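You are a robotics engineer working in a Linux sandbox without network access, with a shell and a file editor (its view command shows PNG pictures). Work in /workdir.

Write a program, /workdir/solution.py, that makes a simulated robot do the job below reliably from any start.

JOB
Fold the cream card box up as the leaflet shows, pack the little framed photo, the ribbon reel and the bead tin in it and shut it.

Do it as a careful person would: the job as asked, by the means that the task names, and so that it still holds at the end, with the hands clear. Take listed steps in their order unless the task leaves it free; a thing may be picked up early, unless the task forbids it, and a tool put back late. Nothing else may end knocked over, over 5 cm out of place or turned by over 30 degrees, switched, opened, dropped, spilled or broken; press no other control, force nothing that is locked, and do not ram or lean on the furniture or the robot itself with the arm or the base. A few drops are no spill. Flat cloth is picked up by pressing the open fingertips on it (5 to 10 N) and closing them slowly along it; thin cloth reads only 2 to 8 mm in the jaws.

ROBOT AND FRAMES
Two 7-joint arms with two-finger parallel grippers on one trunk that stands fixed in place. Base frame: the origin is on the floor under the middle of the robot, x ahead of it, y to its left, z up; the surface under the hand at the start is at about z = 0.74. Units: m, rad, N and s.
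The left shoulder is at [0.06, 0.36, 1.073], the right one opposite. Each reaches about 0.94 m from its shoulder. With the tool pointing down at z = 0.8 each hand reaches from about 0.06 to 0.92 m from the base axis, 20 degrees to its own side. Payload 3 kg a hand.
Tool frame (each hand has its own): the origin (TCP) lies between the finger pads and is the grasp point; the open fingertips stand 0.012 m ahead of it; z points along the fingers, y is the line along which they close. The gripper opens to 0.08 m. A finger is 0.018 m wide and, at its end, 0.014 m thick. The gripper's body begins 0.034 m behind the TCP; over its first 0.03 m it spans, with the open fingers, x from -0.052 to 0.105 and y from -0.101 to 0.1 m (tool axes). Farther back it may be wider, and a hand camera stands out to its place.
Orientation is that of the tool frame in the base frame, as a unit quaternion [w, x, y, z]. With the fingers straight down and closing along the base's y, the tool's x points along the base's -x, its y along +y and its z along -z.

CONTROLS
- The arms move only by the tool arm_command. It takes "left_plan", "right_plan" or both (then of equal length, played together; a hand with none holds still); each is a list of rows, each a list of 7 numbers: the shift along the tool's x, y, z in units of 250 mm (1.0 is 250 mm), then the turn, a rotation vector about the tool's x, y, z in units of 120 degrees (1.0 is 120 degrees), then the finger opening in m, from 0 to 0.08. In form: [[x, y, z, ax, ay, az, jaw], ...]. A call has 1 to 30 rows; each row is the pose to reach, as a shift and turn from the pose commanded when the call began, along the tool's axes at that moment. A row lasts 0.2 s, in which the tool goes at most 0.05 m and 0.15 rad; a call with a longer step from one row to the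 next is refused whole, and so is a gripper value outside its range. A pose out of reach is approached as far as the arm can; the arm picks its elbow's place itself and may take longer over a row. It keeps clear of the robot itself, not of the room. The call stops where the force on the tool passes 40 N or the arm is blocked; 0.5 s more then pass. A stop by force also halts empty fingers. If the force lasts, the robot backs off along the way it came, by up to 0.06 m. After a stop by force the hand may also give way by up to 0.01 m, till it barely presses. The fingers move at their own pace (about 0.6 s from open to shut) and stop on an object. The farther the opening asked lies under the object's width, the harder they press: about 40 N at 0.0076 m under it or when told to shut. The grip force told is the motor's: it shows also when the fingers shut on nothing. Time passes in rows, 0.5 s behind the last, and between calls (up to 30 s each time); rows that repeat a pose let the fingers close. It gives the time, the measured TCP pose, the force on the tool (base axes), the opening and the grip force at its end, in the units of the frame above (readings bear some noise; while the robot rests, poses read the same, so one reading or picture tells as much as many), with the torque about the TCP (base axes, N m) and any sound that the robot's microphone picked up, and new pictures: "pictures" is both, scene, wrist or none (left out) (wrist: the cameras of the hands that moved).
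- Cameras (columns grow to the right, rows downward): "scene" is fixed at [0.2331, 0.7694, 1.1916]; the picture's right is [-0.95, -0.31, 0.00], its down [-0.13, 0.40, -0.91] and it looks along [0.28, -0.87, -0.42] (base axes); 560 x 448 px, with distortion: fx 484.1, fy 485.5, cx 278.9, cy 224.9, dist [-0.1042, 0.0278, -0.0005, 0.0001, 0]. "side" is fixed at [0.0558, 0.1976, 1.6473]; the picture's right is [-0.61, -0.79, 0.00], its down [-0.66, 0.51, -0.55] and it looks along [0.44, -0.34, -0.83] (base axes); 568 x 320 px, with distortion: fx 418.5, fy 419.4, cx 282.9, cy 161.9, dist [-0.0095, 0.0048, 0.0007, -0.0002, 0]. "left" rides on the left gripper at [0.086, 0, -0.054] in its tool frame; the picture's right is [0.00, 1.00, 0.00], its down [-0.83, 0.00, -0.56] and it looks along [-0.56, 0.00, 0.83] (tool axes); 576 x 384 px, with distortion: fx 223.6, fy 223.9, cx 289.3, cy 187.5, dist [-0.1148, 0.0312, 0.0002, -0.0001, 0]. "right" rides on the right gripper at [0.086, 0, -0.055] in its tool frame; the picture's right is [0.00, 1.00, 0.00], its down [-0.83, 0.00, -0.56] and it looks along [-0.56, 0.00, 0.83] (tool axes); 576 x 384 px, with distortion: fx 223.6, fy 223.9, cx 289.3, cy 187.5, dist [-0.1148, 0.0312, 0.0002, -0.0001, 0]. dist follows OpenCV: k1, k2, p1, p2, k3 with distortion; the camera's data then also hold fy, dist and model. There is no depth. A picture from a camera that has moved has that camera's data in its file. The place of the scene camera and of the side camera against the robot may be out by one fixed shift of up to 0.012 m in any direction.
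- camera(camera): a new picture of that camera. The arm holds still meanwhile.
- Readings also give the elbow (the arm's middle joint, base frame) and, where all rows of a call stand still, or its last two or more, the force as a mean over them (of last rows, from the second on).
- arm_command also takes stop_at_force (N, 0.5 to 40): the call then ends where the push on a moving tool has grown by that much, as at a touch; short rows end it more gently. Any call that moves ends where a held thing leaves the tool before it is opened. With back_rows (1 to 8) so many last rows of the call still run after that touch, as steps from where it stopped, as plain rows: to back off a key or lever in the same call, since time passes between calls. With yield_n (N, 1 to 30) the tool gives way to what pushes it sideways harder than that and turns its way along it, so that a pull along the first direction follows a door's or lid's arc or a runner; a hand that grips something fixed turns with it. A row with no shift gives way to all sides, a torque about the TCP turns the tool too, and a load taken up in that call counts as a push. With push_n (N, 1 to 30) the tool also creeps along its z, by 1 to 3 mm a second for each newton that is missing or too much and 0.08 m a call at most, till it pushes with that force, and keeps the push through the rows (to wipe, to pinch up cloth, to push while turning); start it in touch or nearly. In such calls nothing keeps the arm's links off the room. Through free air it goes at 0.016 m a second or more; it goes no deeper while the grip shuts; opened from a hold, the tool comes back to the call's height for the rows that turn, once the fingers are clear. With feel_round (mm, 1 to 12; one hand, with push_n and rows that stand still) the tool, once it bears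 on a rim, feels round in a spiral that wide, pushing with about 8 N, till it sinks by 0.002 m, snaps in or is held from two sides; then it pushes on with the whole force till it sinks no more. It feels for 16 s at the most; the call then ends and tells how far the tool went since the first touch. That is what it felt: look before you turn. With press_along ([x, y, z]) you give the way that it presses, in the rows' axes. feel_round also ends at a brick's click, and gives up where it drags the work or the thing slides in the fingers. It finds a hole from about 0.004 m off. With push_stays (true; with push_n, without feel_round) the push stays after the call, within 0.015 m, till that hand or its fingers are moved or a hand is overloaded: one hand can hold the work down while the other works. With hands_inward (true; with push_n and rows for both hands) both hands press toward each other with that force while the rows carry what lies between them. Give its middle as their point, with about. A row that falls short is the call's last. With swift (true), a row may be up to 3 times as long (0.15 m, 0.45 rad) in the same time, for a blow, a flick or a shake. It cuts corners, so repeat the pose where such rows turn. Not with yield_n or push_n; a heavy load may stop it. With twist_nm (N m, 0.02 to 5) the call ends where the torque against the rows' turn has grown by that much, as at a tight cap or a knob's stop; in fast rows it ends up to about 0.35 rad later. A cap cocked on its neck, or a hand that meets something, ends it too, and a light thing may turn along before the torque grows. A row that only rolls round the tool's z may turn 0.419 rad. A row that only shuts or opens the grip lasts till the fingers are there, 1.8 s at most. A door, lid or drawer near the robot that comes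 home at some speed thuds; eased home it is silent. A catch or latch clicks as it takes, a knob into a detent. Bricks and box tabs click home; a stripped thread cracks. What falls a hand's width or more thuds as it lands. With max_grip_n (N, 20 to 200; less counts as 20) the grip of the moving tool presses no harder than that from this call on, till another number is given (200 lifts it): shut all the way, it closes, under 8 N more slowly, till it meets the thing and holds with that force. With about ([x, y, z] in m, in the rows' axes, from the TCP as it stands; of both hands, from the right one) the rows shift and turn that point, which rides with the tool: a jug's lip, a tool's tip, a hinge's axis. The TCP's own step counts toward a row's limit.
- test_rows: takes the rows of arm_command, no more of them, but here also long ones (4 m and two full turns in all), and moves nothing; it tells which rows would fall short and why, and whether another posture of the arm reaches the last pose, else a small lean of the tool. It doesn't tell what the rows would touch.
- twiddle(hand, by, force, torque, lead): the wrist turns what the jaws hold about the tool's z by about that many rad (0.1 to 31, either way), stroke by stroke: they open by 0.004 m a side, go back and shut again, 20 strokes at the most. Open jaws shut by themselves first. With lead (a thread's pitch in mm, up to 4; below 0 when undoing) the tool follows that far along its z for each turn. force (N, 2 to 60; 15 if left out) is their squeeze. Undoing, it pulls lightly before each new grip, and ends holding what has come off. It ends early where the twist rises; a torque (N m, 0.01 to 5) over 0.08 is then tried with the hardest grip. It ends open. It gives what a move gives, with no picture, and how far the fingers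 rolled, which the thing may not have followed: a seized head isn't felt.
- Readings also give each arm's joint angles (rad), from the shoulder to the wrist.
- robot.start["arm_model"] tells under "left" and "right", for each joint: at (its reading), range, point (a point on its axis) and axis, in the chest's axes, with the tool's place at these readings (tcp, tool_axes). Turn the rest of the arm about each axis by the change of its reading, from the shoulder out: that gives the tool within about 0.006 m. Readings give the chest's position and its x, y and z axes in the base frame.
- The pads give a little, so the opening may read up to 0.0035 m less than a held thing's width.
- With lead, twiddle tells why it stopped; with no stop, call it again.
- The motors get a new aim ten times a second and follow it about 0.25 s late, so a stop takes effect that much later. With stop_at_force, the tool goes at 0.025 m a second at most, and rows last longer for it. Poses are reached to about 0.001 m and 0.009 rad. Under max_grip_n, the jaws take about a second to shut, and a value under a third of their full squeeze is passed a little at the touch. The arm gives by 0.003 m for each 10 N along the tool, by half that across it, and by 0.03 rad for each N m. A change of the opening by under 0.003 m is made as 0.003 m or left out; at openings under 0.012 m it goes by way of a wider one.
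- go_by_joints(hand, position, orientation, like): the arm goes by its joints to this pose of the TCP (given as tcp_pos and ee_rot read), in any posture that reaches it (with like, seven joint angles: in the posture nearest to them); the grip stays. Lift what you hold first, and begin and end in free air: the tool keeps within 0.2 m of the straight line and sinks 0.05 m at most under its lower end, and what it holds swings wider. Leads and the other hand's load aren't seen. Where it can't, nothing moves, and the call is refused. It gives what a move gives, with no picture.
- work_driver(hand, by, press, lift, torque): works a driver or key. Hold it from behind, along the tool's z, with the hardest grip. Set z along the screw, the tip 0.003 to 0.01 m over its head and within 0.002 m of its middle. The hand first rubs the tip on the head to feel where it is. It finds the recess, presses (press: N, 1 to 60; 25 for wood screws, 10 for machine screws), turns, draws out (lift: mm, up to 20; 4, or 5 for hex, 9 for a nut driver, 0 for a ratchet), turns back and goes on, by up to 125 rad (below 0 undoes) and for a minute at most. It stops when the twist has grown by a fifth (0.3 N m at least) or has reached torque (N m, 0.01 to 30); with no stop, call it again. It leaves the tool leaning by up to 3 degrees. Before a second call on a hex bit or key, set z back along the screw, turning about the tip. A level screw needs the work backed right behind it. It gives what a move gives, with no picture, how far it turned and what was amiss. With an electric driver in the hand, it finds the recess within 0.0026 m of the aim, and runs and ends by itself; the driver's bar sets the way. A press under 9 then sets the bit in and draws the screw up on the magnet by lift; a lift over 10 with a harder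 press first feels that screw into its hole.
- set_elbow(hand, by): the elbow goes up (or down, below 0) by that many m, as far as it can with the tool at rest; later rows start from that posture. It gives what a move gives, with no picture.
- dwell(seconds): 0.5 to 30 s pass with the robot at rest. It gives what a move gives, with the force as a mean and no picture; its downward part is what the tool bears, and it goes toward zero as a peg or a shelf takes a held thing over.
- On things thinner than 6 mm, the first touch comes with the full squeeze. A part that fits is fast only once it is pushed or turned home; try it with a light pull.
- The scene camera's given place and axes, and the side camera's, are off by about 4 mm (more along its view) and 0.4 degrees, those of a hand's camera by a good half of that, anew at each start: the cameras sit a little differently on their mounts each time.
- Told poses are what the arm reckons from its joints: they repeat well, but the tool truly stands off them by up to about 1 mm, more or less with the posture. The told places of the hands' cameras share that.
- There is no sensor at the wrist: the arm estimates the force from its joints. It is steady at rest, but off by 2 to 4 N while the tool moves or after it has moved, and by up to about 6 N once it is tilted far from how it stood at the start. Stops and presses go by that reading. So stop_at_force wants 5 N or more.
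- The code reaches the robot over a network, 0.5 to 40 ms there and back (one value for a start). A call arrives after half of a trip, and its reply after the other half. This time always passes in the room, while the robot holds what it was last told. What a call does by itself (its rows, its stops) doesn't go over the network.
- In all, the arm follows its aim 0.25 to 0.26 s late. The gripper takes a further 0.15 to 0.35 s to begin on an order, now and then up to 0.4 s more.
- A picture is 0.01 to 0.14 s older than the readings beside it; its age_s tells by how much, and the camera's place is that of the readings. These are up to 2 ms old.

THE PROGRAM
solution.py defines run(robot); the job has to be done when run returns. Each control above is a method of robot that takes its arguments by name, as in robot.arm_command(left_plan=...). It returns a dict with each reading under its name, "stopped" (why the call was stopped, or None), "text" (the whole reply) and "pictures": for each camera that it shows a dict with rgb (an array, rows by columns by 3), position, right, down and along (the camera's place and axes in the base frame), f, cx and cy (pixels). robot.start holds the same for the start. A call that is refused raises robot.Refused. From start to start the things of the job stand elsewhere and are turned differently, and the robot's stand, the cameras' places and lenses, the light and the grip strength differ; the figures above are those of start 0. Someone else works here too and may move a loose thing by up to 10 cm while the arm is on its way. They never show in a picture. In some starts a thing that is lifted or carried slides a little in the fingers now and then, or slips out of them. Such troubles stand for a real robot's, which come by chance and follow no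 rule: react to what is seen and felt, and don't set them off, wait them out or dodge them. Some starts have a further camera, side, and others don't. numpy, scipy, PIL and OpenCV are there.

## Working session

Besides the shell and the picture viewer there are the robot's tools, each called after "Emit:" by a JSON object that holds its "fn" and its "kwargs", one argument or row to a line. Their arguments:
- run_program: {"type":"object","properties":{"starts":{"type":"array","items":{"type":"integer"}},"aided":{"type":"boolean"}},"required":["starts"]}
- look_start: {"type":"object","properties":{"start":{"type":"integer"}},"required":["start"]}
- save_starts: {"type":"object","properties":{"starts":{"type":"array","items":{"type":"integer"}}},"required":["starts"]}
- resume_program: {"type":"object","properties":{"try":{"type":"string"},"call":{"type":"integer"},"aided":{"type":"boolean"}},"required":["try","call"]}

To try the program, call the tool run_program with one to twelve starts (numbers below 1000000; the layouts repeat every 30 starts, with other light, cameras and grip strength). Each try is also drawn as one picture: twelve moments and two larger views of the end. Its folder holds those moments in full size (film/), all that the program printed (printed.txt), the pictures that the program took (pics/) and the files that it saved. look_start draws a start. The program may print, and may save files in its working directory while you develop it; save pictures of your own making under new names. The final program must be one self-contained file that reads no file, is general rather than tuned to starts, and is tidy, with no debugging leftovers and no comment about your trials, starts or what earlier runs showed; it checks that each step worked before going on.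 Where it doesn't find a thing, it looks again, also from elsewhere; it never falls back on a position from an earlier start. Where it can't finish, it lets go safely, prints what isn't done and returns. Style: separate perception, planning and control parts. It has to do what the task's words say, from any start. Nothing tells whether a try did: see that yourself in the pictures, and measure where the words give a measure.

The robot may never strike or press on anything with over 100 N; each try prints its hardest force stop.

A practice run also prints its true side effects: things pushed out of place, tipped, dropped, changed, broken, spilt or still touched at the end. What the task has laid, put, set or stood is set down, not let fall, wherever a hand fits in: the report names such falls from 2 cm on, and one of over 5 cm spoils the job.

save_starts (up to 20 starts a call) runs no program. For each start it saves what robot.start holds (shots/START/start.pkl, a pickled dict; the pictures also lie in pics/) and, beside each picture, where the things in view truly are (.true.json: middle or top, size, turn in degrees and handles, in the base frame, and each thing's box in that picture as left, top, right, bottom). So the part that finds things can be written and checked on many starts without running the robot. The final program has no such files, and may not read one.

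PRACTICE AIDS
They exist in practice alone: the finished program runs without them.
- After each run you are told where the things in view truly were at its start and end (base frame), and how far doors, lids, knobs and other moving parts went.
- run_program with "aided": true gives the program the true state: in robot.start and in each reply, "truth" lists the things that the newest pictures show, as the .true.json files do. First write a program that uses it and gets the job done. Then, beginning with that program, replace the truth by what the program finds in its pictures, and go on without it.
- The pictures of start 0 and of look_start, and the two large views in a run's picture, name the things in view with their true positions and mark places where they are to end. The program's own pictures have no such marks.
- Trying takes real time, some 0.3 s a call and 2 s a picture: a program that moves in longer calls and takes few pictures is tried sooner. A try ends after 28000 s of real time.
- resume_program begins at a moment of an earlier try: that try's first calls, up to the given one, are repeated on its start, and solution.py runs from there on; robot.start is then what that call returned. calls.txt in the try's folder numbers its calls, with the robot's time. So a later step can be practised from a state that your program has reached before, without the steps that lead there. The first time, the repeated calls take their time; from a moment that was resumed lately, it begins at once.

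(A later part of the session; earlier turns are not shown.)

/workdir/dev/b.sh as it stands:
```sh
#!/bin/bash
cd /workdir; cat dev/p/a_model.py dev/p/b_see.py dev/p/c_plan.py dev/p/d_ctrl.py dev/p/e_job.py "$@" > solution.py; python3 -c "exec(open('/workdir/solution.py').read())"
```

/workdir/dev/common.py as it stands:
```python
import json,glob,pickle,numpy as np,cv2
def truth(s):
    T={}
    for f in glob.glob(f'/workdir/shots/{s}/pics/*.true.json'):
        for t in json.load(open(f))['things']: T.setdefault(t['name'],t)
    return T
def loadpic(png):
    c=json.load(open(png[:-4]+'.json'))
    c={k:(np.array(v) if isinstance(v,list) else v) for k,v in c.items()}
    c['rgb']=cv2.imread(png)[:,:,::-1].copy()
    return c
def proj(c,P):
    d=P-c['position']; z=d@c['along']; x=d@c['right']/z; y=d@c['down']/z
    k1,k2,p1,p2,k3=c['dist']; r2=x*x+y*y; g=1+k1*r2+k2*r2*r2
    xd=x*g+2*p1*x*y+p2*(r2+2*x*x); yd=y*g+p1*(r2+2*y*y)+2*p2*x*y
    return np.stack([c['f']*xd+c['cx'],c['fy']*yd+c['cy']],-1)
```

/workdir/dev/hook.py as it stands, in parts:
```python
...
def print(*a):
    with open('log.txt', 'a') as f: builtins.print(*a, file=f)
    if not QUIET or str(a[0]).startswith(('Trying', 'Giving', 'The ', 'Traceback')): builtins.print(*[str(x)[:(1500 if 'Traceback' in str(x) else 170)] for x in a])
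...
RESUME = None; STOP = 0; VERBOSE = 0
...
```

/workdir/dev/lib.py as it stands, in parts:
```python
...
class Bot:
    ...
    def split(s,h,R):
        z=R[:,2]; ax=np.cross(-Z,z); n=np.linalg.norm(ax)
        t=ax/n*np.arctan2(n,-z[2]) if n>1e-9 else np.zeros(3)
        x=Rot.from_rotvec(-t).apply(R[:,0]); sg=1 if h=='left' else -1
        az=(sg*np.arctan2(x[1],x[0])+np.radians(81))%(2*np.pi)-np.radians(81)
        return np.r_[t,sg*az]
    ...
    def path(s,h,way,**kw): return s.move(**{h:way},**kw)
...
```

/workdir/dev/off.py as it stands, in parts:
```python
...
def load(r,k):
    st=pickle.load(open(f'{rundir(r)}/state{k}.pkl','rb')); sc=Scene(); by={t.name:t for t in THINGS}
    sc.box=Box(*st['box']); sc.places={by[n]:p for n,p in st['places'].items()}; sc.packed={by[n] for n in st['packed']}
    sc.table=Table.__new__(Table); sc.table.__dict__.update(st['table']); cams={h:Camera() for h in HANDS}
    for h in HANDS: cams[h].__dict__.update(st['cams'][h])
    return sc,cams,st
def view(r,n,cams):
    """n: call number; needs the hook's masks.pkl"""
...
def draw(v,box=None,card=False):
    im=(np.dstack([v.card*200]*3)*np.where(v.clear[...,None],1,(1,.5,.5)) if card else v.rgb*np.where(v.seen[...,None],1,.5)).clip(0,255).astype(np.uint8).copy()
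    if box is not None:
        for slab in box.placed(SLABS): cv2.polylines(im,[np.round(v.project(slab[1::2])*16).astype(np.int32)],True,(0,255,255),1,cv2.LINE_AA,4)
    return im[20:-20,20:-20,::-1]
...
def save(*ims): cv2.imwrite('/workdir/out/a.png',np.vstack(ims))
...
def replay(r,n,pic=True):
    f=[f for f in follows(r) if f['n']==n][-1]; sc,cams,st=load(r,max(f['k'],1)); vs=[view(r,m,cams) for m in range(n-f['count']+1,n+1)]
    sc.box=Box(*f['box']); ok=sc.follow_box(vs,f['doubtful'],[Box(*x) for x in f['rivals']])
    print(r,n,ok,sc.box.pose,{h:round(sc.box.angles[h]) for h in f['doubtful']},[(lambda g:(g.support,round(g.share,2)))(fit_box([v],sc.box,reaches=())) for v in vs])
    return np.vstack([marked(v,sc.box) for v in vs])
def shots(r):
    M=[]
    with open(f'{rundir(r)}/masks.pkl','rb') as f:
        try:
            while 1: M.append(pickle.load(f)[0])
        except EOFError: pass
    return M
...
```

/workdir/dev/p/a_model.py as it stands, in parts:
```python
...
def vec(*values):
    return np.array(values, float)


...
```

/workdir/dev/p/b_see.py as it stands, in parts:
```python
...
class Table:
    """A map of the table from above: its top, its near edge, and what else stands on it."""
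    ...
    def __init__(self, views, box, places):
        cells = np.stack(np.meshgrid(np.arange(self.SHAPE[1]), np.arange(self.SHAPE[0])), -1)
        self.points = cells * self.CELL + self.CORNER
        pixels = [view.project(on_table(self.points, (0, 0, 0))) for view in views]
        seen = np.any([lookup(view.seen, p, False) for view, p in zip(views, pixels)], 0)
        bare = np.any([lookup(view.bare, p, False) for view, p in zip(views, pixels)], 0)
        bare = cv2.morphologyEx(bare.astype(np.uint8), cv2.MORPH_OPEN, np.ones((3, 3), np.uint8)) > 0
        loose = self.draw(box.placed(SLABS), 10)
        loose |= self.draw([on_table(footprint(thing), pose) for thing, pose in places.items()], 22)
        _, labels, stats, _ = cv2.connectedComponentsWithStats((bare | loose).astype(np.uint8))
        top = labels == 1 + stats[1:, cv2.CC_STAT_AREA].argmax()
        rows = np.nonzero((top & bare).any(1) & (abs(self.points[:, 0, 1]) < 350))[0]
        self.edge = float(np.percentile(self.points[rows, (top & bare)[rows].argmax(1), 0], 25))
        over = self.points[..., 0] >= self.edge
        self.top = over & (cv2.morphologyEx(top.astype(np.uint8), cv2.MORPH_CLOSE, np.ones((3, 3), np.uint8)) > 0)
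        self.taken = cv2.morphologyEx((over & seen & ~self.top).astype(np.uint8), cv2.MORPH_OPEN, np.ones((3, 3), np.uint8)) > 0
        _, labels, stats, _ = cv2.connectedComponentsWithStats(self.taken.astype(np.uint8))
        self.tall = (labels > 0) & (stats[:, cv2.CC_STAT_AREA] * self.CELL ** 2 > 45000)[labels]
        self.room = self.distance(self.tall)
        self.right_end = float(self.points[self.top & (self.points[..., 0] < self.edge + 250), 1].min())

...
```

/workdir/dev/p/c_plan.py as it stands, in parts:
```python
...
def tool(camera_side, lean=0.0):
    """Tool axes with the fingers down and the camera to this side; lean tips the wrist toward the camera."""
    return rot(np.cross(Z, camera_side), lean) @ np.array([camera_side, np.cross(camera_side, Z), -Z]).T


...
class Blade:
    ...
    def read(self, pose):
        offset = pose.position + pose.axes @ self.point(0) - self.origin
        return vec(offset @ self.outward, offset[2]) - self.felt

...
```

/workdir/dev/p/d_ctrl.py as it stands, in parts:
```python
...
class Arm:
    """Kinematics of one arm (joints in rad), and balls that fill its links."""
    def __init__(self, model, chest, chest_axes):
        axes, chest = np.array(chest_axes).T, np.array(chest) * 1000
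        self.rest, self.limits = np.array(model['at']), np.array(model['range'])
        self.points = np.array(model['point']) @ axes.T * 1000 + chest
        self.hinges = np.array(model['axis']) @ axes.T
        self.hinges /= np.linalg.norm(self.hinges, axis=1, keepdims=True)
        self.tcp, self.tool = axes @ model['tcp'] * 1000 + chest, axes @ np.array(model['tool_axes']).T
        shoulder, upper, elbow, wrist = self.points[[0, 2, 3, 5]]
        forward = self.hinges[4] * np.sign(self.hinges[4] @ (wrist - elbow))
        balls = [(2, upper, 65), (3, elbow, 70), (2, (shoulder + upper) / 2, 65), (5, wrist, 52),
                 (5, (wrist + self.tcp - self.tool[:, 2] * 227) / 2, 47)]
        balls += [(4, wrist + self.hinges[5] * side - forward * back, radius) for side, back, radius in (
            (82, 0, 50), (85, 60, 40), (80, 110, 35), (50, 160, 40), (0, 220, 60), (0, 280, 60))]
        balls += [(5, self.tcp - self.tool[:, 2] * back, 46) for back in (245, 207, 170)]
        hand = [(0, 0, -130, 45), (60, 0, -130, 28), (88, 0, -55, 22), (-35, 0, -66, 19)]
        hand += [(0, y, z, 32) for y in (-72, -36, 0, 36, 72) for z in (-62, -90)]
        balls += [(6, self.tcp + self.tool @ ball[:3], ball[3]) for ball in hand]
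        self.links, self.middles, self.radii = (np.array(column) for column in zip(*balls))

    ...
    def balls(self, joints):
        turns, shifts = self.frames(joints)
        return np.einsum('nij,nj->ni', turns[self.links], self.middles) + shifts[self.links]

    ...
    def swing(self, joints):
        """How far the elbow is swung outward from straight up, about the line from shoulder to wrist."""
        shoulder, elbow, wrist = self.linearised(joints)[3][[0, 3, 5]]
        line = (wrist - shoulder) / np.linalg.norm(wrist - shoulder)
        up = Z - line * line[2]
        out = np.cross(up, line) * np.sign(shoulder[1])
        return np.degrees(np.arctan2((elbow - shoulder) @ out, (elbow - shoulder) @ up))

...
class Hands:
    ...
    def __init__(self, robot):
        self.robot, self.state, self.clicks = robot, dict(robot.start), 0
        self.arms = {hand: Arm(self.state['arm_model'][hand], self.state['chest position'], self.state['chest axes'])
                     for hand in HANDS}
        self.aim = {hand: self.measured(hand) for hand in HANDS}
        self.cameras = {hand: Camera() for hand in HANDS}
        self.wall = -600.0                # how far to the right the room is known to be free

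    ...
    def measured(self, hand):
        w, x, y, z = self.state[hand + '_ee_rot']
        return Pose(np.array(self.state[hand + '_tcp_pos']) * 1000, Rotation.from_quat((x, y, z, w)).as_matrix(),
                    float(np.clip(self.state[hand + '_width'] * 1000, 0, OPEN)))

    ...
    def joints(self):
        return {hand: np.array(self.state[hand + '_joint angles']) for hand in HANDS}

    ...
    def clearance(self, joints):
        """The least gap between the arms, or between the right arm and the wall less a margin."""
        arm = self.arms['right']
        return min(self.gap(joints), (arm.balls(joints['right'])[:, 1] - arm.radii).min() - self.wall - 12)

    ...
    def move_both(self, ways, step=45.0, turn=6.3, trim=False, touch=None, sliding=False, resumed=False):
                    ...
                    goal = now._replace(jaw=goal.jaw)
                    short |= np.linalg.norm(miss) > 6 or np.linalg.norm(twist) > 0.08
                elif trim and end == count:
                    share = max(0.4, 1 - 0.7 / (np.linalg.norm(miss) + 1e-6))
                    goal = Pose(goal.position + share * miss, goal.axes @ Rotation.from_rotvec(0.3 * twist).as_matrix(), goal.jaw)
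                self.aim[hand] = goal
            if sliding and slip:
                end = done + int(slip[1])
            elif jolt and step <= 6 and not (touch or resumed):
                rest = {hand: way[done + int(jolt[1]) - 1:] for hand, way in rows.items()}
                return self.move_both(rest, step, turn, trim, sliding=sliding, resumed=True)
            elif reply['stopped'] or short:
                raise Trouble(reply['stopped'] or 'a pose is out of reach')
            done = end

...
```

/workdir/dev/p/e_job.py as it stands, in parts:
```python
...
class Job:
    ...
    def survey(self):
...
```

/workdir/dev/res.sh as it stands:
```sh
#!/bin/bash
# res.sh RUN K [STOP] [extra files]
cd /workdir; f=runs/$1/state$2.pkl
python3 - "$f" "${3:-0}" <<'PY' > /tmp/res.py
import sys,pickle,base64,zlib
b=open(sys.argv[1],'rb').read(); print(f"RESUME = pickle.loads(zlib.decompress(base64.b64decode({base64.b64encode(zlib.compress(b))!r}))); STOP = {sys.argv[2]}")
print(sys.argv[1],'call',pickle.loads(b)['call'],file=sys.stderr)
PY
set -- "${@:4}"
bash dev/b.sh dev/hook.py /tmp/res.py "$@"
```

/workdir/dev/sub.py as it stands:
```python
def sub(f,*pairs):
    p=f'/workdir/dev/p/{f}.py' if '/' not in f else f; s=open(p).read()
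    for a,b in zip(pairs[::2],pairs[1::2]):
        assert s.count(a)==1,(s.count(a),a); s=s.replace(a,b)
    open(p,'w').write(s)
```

View /workdir/out/a.png

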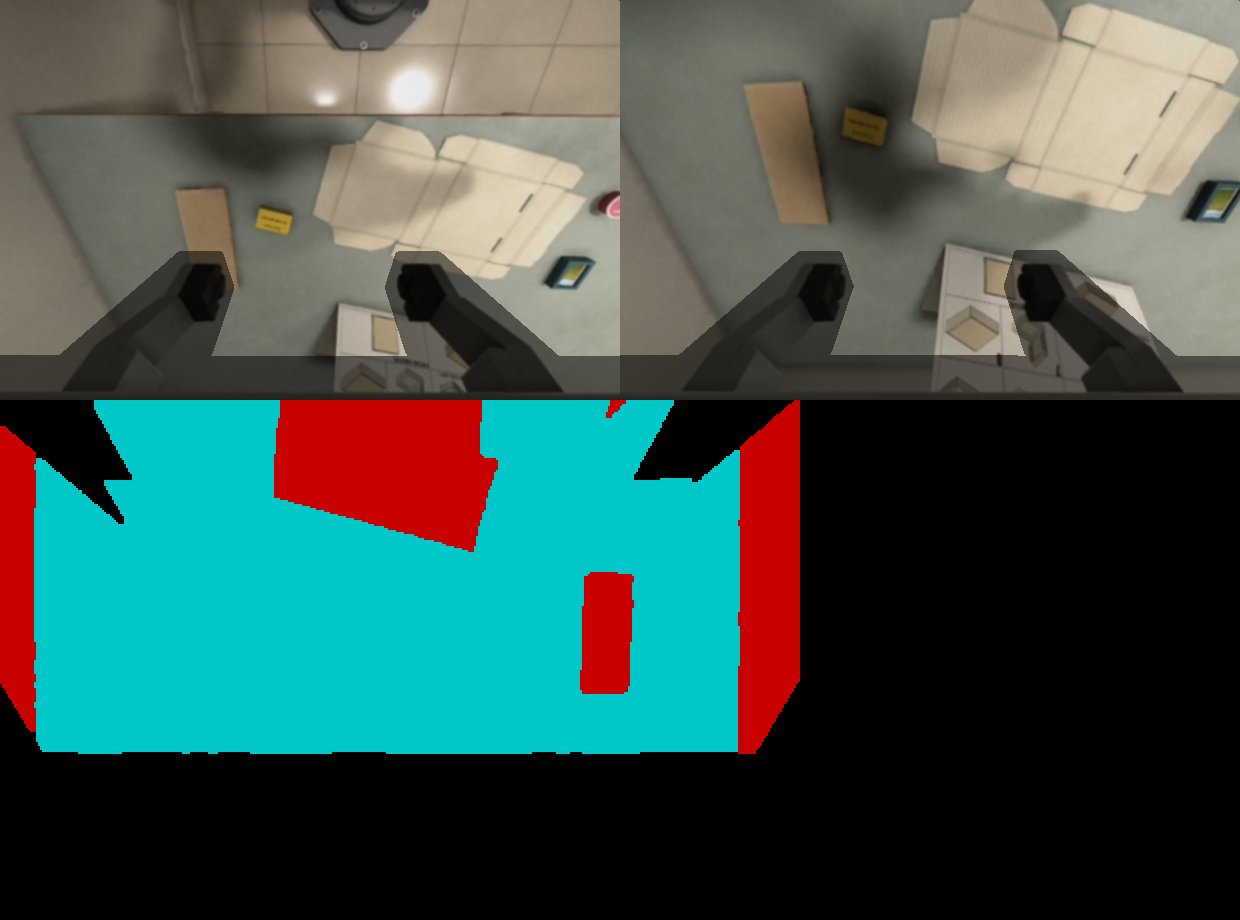

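```bash
cd /workdir; cat > /tmp/x.py <<'E'
def run(robot):
    P = builtins.print
    robot.start.update(RESUME['start']); job = Job(robot); job.survey(); h = job.hands
    q = h.joints(); a = h.arms['right']; P('q', q['right'].round(3).tolist(), 'swing', a.swing(q['right']), 'tcp', h.measured('right').position, 'wall', h.wall, 'clear', h.clearance(q))
    for b, r in list(zip(a.balls(q['right']), a.radii))[:14]: P(b, r, round(b[1] - r))
    robot.camera(camera='scene')
E
bash dev/res.sh 095_start64 10 11 /tmp/x.py; sed -n 268,276p runs/095_start64/calls.txt | tr '\n' ';'; python3 - <<'E'
exec(open('/workdir/dev/off.py').read())
rows=[]
for r in ('095_start69','095_start77','095_start60'):
    sc,cams,st=load(r,1); t=sc.table
    im=np.dstack([t.top*200,t.top*200,t.taken*200]).astype(np.uint8)
    im=im[::-1,:].transpose(1,0,2)[::-1]; im=cv2.resize(im,(465,300),interpolation=cv2.INTER_NEAREST)
    ns=[n for n in shots(r) if n<=st['call']+2][-6:]
    vs=[view(r,n,cams) for n in ns[:2]]
    ims=[]
    for v in vs:
        a=draw(v).copy(); cs=cv2.findContours(v.bare[20:-20,20:-20].astype(np.uint8),cv2.RETR_LIST,cv2.CHAIN_APPROX_NONE)[0]; cv2.drawContours(a,cs,-1,(255,0,0),1); ims.append(cv2.resize(a,(465,300),interpolation=cv2.INTER_AREA))
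    rows.append(np.hstack(ims+[im]))
save(*rows)
E
```

```text
268 563.0 s arm_command;269 564.7 s arm_command;270 565.9 s arm_command;271 565.9 s camera;272 568.2 s arm_command;273 570.0 s go_by_joints;274 571.8 s arm_command;275 575.5 s arm_command;276 577.9 s arm_command;runs/095_start64/state10.pkl call 262
```

Emit:
{"fn": "resume_program", "kwargs": {
  "try": "095_start64",
  "call": 274,
  "aided": true
}}

```text
start 64: the program ran to its end; ended at 572 s after 1 calls; force stops 0; side effects: gb box lid is still touched; picture: runs/096_start64/film.png
truly, at the start (base frame, m): cream card box middle [0.609, 0.097, 0.741], turned 167.0 degrees; little framed photo middle [0.737, 0.326, 0.748], turned -92.0 degrees; cream card box inside top [0.608, 0.096, 0.743], turned 167.0 degrees; ribbon reel middle [0.576, 0.332, 0.749], turned -89.0 degrees; bead tin middle [0.612, -0.283, 0.749], turned -105.0 degrees; cream card box left lid wing middle [0.661, -0.116, 0.741], turned to 0.0 degrees (shut 90.0, open 0.0); cream card box lid middle [0.565, -0.091, 0.741], turned to 0.0 degrees (shut 90.0, open 0.0); cream card box lid flap middle [0.544, -0.178, 0.741], turned to 0.0 degrees (shut 90.0, open 0.0); cream card box back wall middle [0.586, 0.001, 0.741], turned to -0.0 degrees (shut 90.0, open 0.0); cream card box left back ear middle [0.692, -0.024, 0.741], turned to 0.0 degrees (shut 90.0, open 0.0); cream card box right lid wing middle [0.468, -0.071, 0.741], turned to 0.0 degrees (shut 90.0, open 0.0); cream card box right back ear middle [0.48, 0.026, 0.741], turned to 0.0 degrees (shut 90.0, open 0.0); cream card box left side middle [0.715, 0.072, 0.741], turned to 0.0 degrees (shut 90.0, open 0.0); cream card box inner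 wall middle [0.643, 0.244, 0.741], turned to 0.0 degrees (shut 90.0, open 0.0); cream card box right front ear middle [0.526, 0.221, 0.741], turned to -0.0 degrees (shut 90.0, open 0.0); cream card box wall top middle [0.637, 0.219, 0.741], turned to -0.0 degrees (shut 90.0, open 0.0)
truly, at the end (base frame, m): cream card box middle [0.551, 0.039, 0.792], turned -178.0 degrees; little framed photo middle [0.737, 0.326, 0.748], turned -92.0 degrees; cream card box inside top [0.551, 0.037, 0.792], turned -178.0 degrees; ribbon reel middle [0.576, 0.332, 0.749], turned -89.0 degrees; bead tin middle [0.684, -0.288, 0.749], turned -105.0 degrees; cream card box back wall middle [0.553, -0.042, 0.741], turned to 40.8 degrees (shut 90.0, open 0.0); cream card box lid middle [0.556, -0.136, 0.741], turned to 0.0 degrees (shut 90.0, open 0.0); cream card box left back ear middle [0.614, -0.029, 0.761], turned to 91.7 degrees (shut 90.0, open 0.0); cream card box right back ear middle [0.491, -0.033, 0.761], turned to 91.0 degrees (shut 90.0, open 0.0); cream card box left lid wing middle [0.655, -0.135, 0.742], turned to 0.2 degrees (shut 90.0, open 0.0); cream card box right lid wing middle [0.457, -0.141, 0.742], turned to 0.3 degrees (shut 90.0, open 0.0); cream card box left side middle [0.638, 0.027, 0.809], turned to 89.1 degrees (shut 90.0, open 0.0); cream card box right side middle [0.464, 0.022, 0.809], turned to 89.2 degrees (shut 90.0, open 0.0); cream card box lid flap middle [0.559, -0.225, 0.742], turned to 0.2 degrees (shut 90.0, open 0.0); cream card box inner wall middle [0.549, 0.077, 0.854], turned to 90.3 degrees (shut 90.0, open 0.0); cream card box wall top middle [0.55, 0.065, 0.874], turned to 88.8 degrees (shut 90.0, open 0.0)
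truly, parts that move: cream card box left lid wing turns from 90 (shut) to 0 (open) degrees: 0 at the start, 0 to 0.2 on the way, 0.2 at the end; cream card box lid turns from 90 (shut) to 0 (open) degrees: 0 at the start, -0.1 to 0.1 on the way, 0 at the end; cream card box lid flap turns from 90 (shut) to 0 (open) degrees: 0 at the start, 0 to 0.2 on the way, 0.2 at the end; cream card box back wall turns from 90 (shut) to 0 (open) degrees: -0 at the start, -0 to 41.2 on the way, 40.8 at the end; cream card box left back ear turns from 90 (shut) to 0 (open) degrees: 0 at the start, -26.9 to 156.1 on the way, 91.7 at the end; cream card box right lid wing turns from 90 (shut) to 0 (open) degrees: 0 at the start, 0 to 0.3 on the way, 0.3 at the end; cream card box right back ear turns from 90 (shut) to 0 (open) degrees: 0 at the start, -27.9 to 155 on the way, 91 at the end; cream card box left side turns from 90 (shut) to 0 (open) degrees: 0 at the start, 0 to 145.7 on the way, 89.1 at the end
q [-1.665, 0.84, 1.766, 2.611, -0.852, 0.925, -0.824] swing 48.14438778250387 tcp [ 461.9 -269.2  947.4] wall -680.0 clear 6.754259771665261
[  38.1 -594.3 1283.9] 65 -659
[ 119.7 -591.2 1295.8] 70 -661
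[  49.2 -477.2 1178.4] 65 -542
[ 402.5 -367.  1140.9] 52 -419
[ 433.9 -338.2 1155.7] 47 -385
[ 344.9 -309.6 1151.8] 50 -360
[ 309.2 -347.  1182.4] 40 -387
[ 284.6 -383.4 1206.9] 35 -418
[ 277.7 -437.3 1228. ] 40 -477
[ 279.1 -511.8 1251.5] 60 -572
[ 245.5 -551.2 1281.7] 60 -611
[ 465.6 -312.6 1188.2] 46 -359
[ 465.1 -306.  1150.8] 46 -352
[ 464.6 -299.5 1114.3] 46 -346
```

View /workdir/out/a.png

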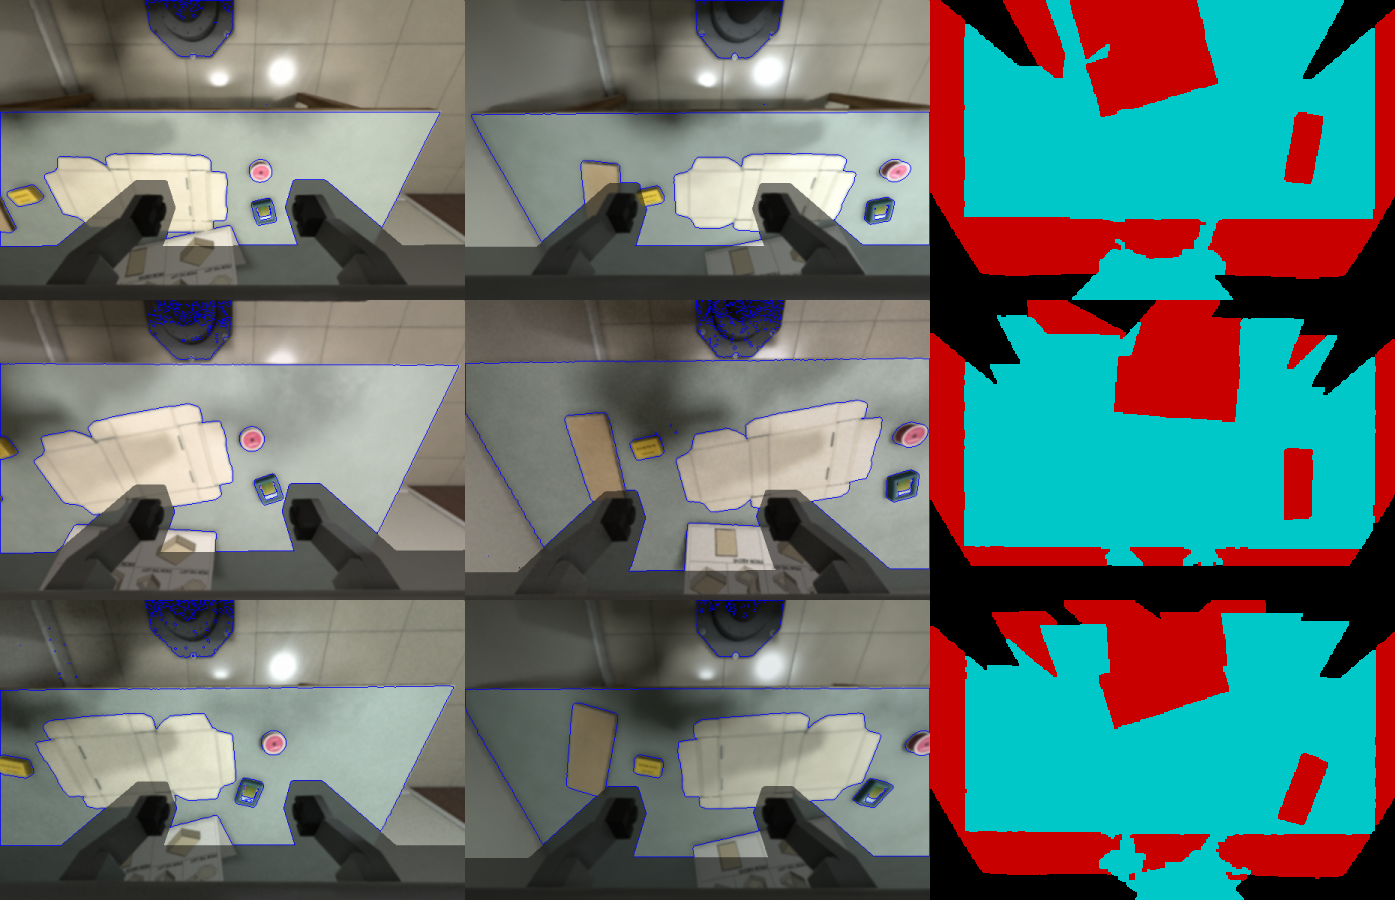

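```bash
cd /workdir; cat > /tmp/ed.py <<'E'
exec(open('/workdir/dev/sub.py').read())
sub('b_see','''        rows = np.nonzero((top & bare).any(1) & (abs(self.points[:, 0, 1]) < 350))[0]
        self.edge = float(np.percentile(self.points[rows, (top & bare)[rows].argmax(1), 0], 25))
''','''        begins = (top[:, 1:] & bare[:, 1:] & ~top[:, :-1] & seen[:, :-1]).sum(0)
        self.edge = float(self.points[0, 1 + gaussian_filter1d(begins.astype(float), 1.5).argmax(), 0])
''')
sub('d_ctrl','''        balls = [(2, upper, 65), (3, elbow, 70), (2, (shoulder + upper) / 2, 65), (5, wrist, 52),
                 (5, (wrist + self.tcp - self.tool[:, 2] * 227) / 2, 47)]
''','''        balls = [(2, upper, 65), (2, (shoulder + upper) / 2, 65), (5, wrist, 52), (5, (wrist + self.tcp - self.tool[:, 2] * 227) / 2, 47)]
        balls += [(3, elbow + self.hinges[3] * side, 58) for side in (-58, 0, 58)]
''',
"self.wall = -600.0  ","self.wall = -615.0  ",
'''            elif jolt and step <= 6 and not (touch or resumed):''','''            elif jolt and jolt[2] in rows and step <= 6 and not (touch or resumed):''',
'''r'row (\\d+).*' + why''','''r'row (\\d+) \\((\\w+).*' + why''')
E
python3 /tmp/ed.py; cat > /tmp/e.py <<'E'
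exec(open('/workdir/dev/off.py').read())
import os
for d in sorted(glob.glob('/workdir/runs/089*')+glob.glob('/workdir/runs/095*')+glob.glob('/workdir/runs/082*')):
    r=os.path.basename(d); sc,cams,st=load(r,1); ns=[n for n in shots(r) if n<=st['call']+2][-6:]
    t=Table([view(r,n,cams) for n in ns],sc.box,sc.places)
    print(r[4:],int(r.split('start')[1])%30,sc.table.edge,'->',t.edge,t.right_end,int(t.tall.sum()),end=' | ')
d=pickle.load(open('/workdir/shots/4/start.pkl','rb')); a=Arm(d['arm_model']['right'],d['chest position'],d['chest axes'])
q=vec(-1.665, 0.84, 1.766, 2.611, -0.852, 0.925, -0.824); print(); print((a.balls(q)[:,1]-a.radii)[:8])
save(replay('095_start74',202)[:,:])
E
python3 /tmp/e.py
```

```text
start25 25 480.0 -> 484.0 -728.0 9660 | start31 1 480.0 -> 484.0 -680.0 11217 | start32 2 432.0 -> 432.0 -780.0 13749 | start33 3 432.0 -> 432.0 -628.0 13553 | start34 4 428.0 -> 432.0 -676.0 11223 | start36 6 332.0 -> 332.0 -772.0 16297 | start38 8 288.0 -> 332.0 -676.0 15731 | start39 9 380.0 -> 380.0 -728.0 14173 | start43 13 476.0 -> 484.0 -632.0 12954 | start53 23 384.0 -> 384.0 -680.0 13773 | start37 7 100.0 -> 284.0 -728.0 13212 | start41 11 280.0 -> 284.0 -724.0 13473 | start42 12 428.0 -> 432.0 -676.0 15106 | start43 13 476.0 -> 484.0 -628.0 13156 | start45 15 428.0 -> 432.0 -724.0 14576 | start48 18 328.0 -> 332.0 -680.0 14530 | start50 20 332.0 -> 332.0 -680.0 15671 | start51 21 432.0 -> 436.0 -628.0 14252 | start54 24 428.0 -> 436.0 -728.0 12348 | start59 29 380.0 -> 380.0 -800.0 17762 | start60 0 100.0 -> 332.0 -732.0 14717 | start61 1 476.0 -> 484.0 -676.0 11396 | start62 2 428.0 -> 436.0 -776.0 14238 | start63 3 428.0 -> 432.0 -628.0 13576 | start64 4 432.0 -> 432.0 -680.0 11245 | start66 6 332.0 -> 332.0 -784.0 15794 | start68 8 100.0 -> 332.0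 -680.0 16205 | start69 9 100.0 -> 384.0 -728.0 17542 | start70 10 380.0 -> 384.0 -728.0 15427 | start74 14 484.0 -> 484.0 -680.0 9455 | start76 16 432.0 -> 432.0 -724.0 14777 | start77 17 220.0 -> 284.0 -728.0 15022 | 
[-659.4 -542.2 -419.  -385.2 -688.1 -649.3 -610.4 -359.6]
095_start74 202 True [589.3  20.5 181.1] {('front ear', -1): 59, ('side', -1): 81} [(100, 0.99), (129, 0.91)]
```

View /workdir/out/a.png

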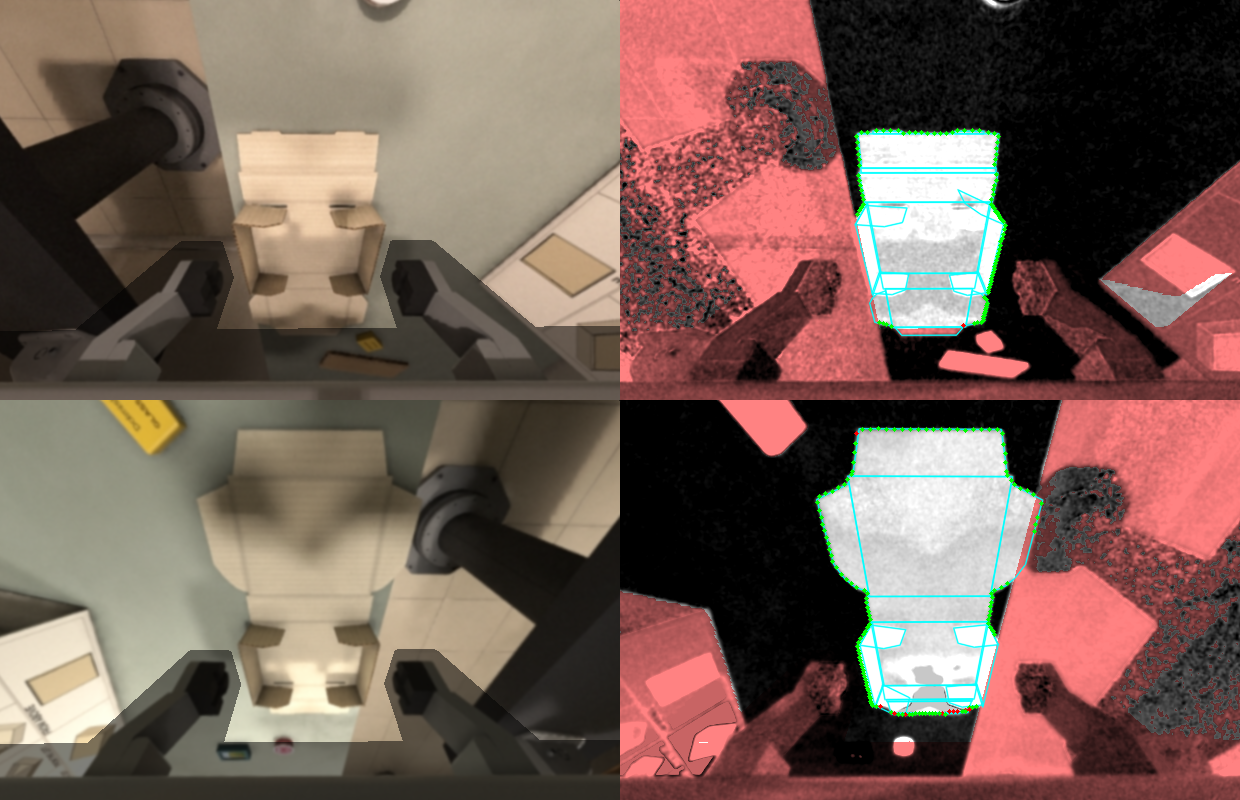

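```bash
cd /workdir && ls dev dev/p && wc -l dev/p/*.py && cat dev/b.sh && cat dev/sub.py
```

```text
dev:
am.py
b.sh
col.py
col2.py
common.py
dig.py
e1.py
e2.py
e3.py
e4.py
e5.py
e6.py
hook.py
kin.py
lay.py
lib.py
mk.sh
mont.py
off.py
p
p_v1
res.sh
s1.py
s2.py
sim.py
simall.sh
sub.py
t1.py
t2.py
tm.py
top.py
tv.py

dev/p:
a_model.py
b_see.py
c_plan.py
d_ctrl.py
e_job.py
  173 dev/p/a_model.py
  367 dev/p/b_see.py
  321 dev/p/c_plan.py
  273 dev/p/d_ctrl.py
  525 dev/p/e_job.py
 1659 total
#!/bin/bash
cd /workdir; cat dev/p/a_model.py dev/p/b_see.py dev/p/c_plan.py dev/p/d_ctrl.py dev/p/e_job.py "$@" > solution.py; python3 -c "exec(open('/workdir/solution.py').read())"
def sub(f,*pairs):
    p=f'/workdir/dev/p/{f}.py' if '/' not in f else f; s=open(p).read()
    for a,b in zip(pairs[::2],pairs[1::2]):
        assert s.count(a)==1,(s.count(a),a); s=s.replace(a,b)
    open(p,'w').write(s)
```

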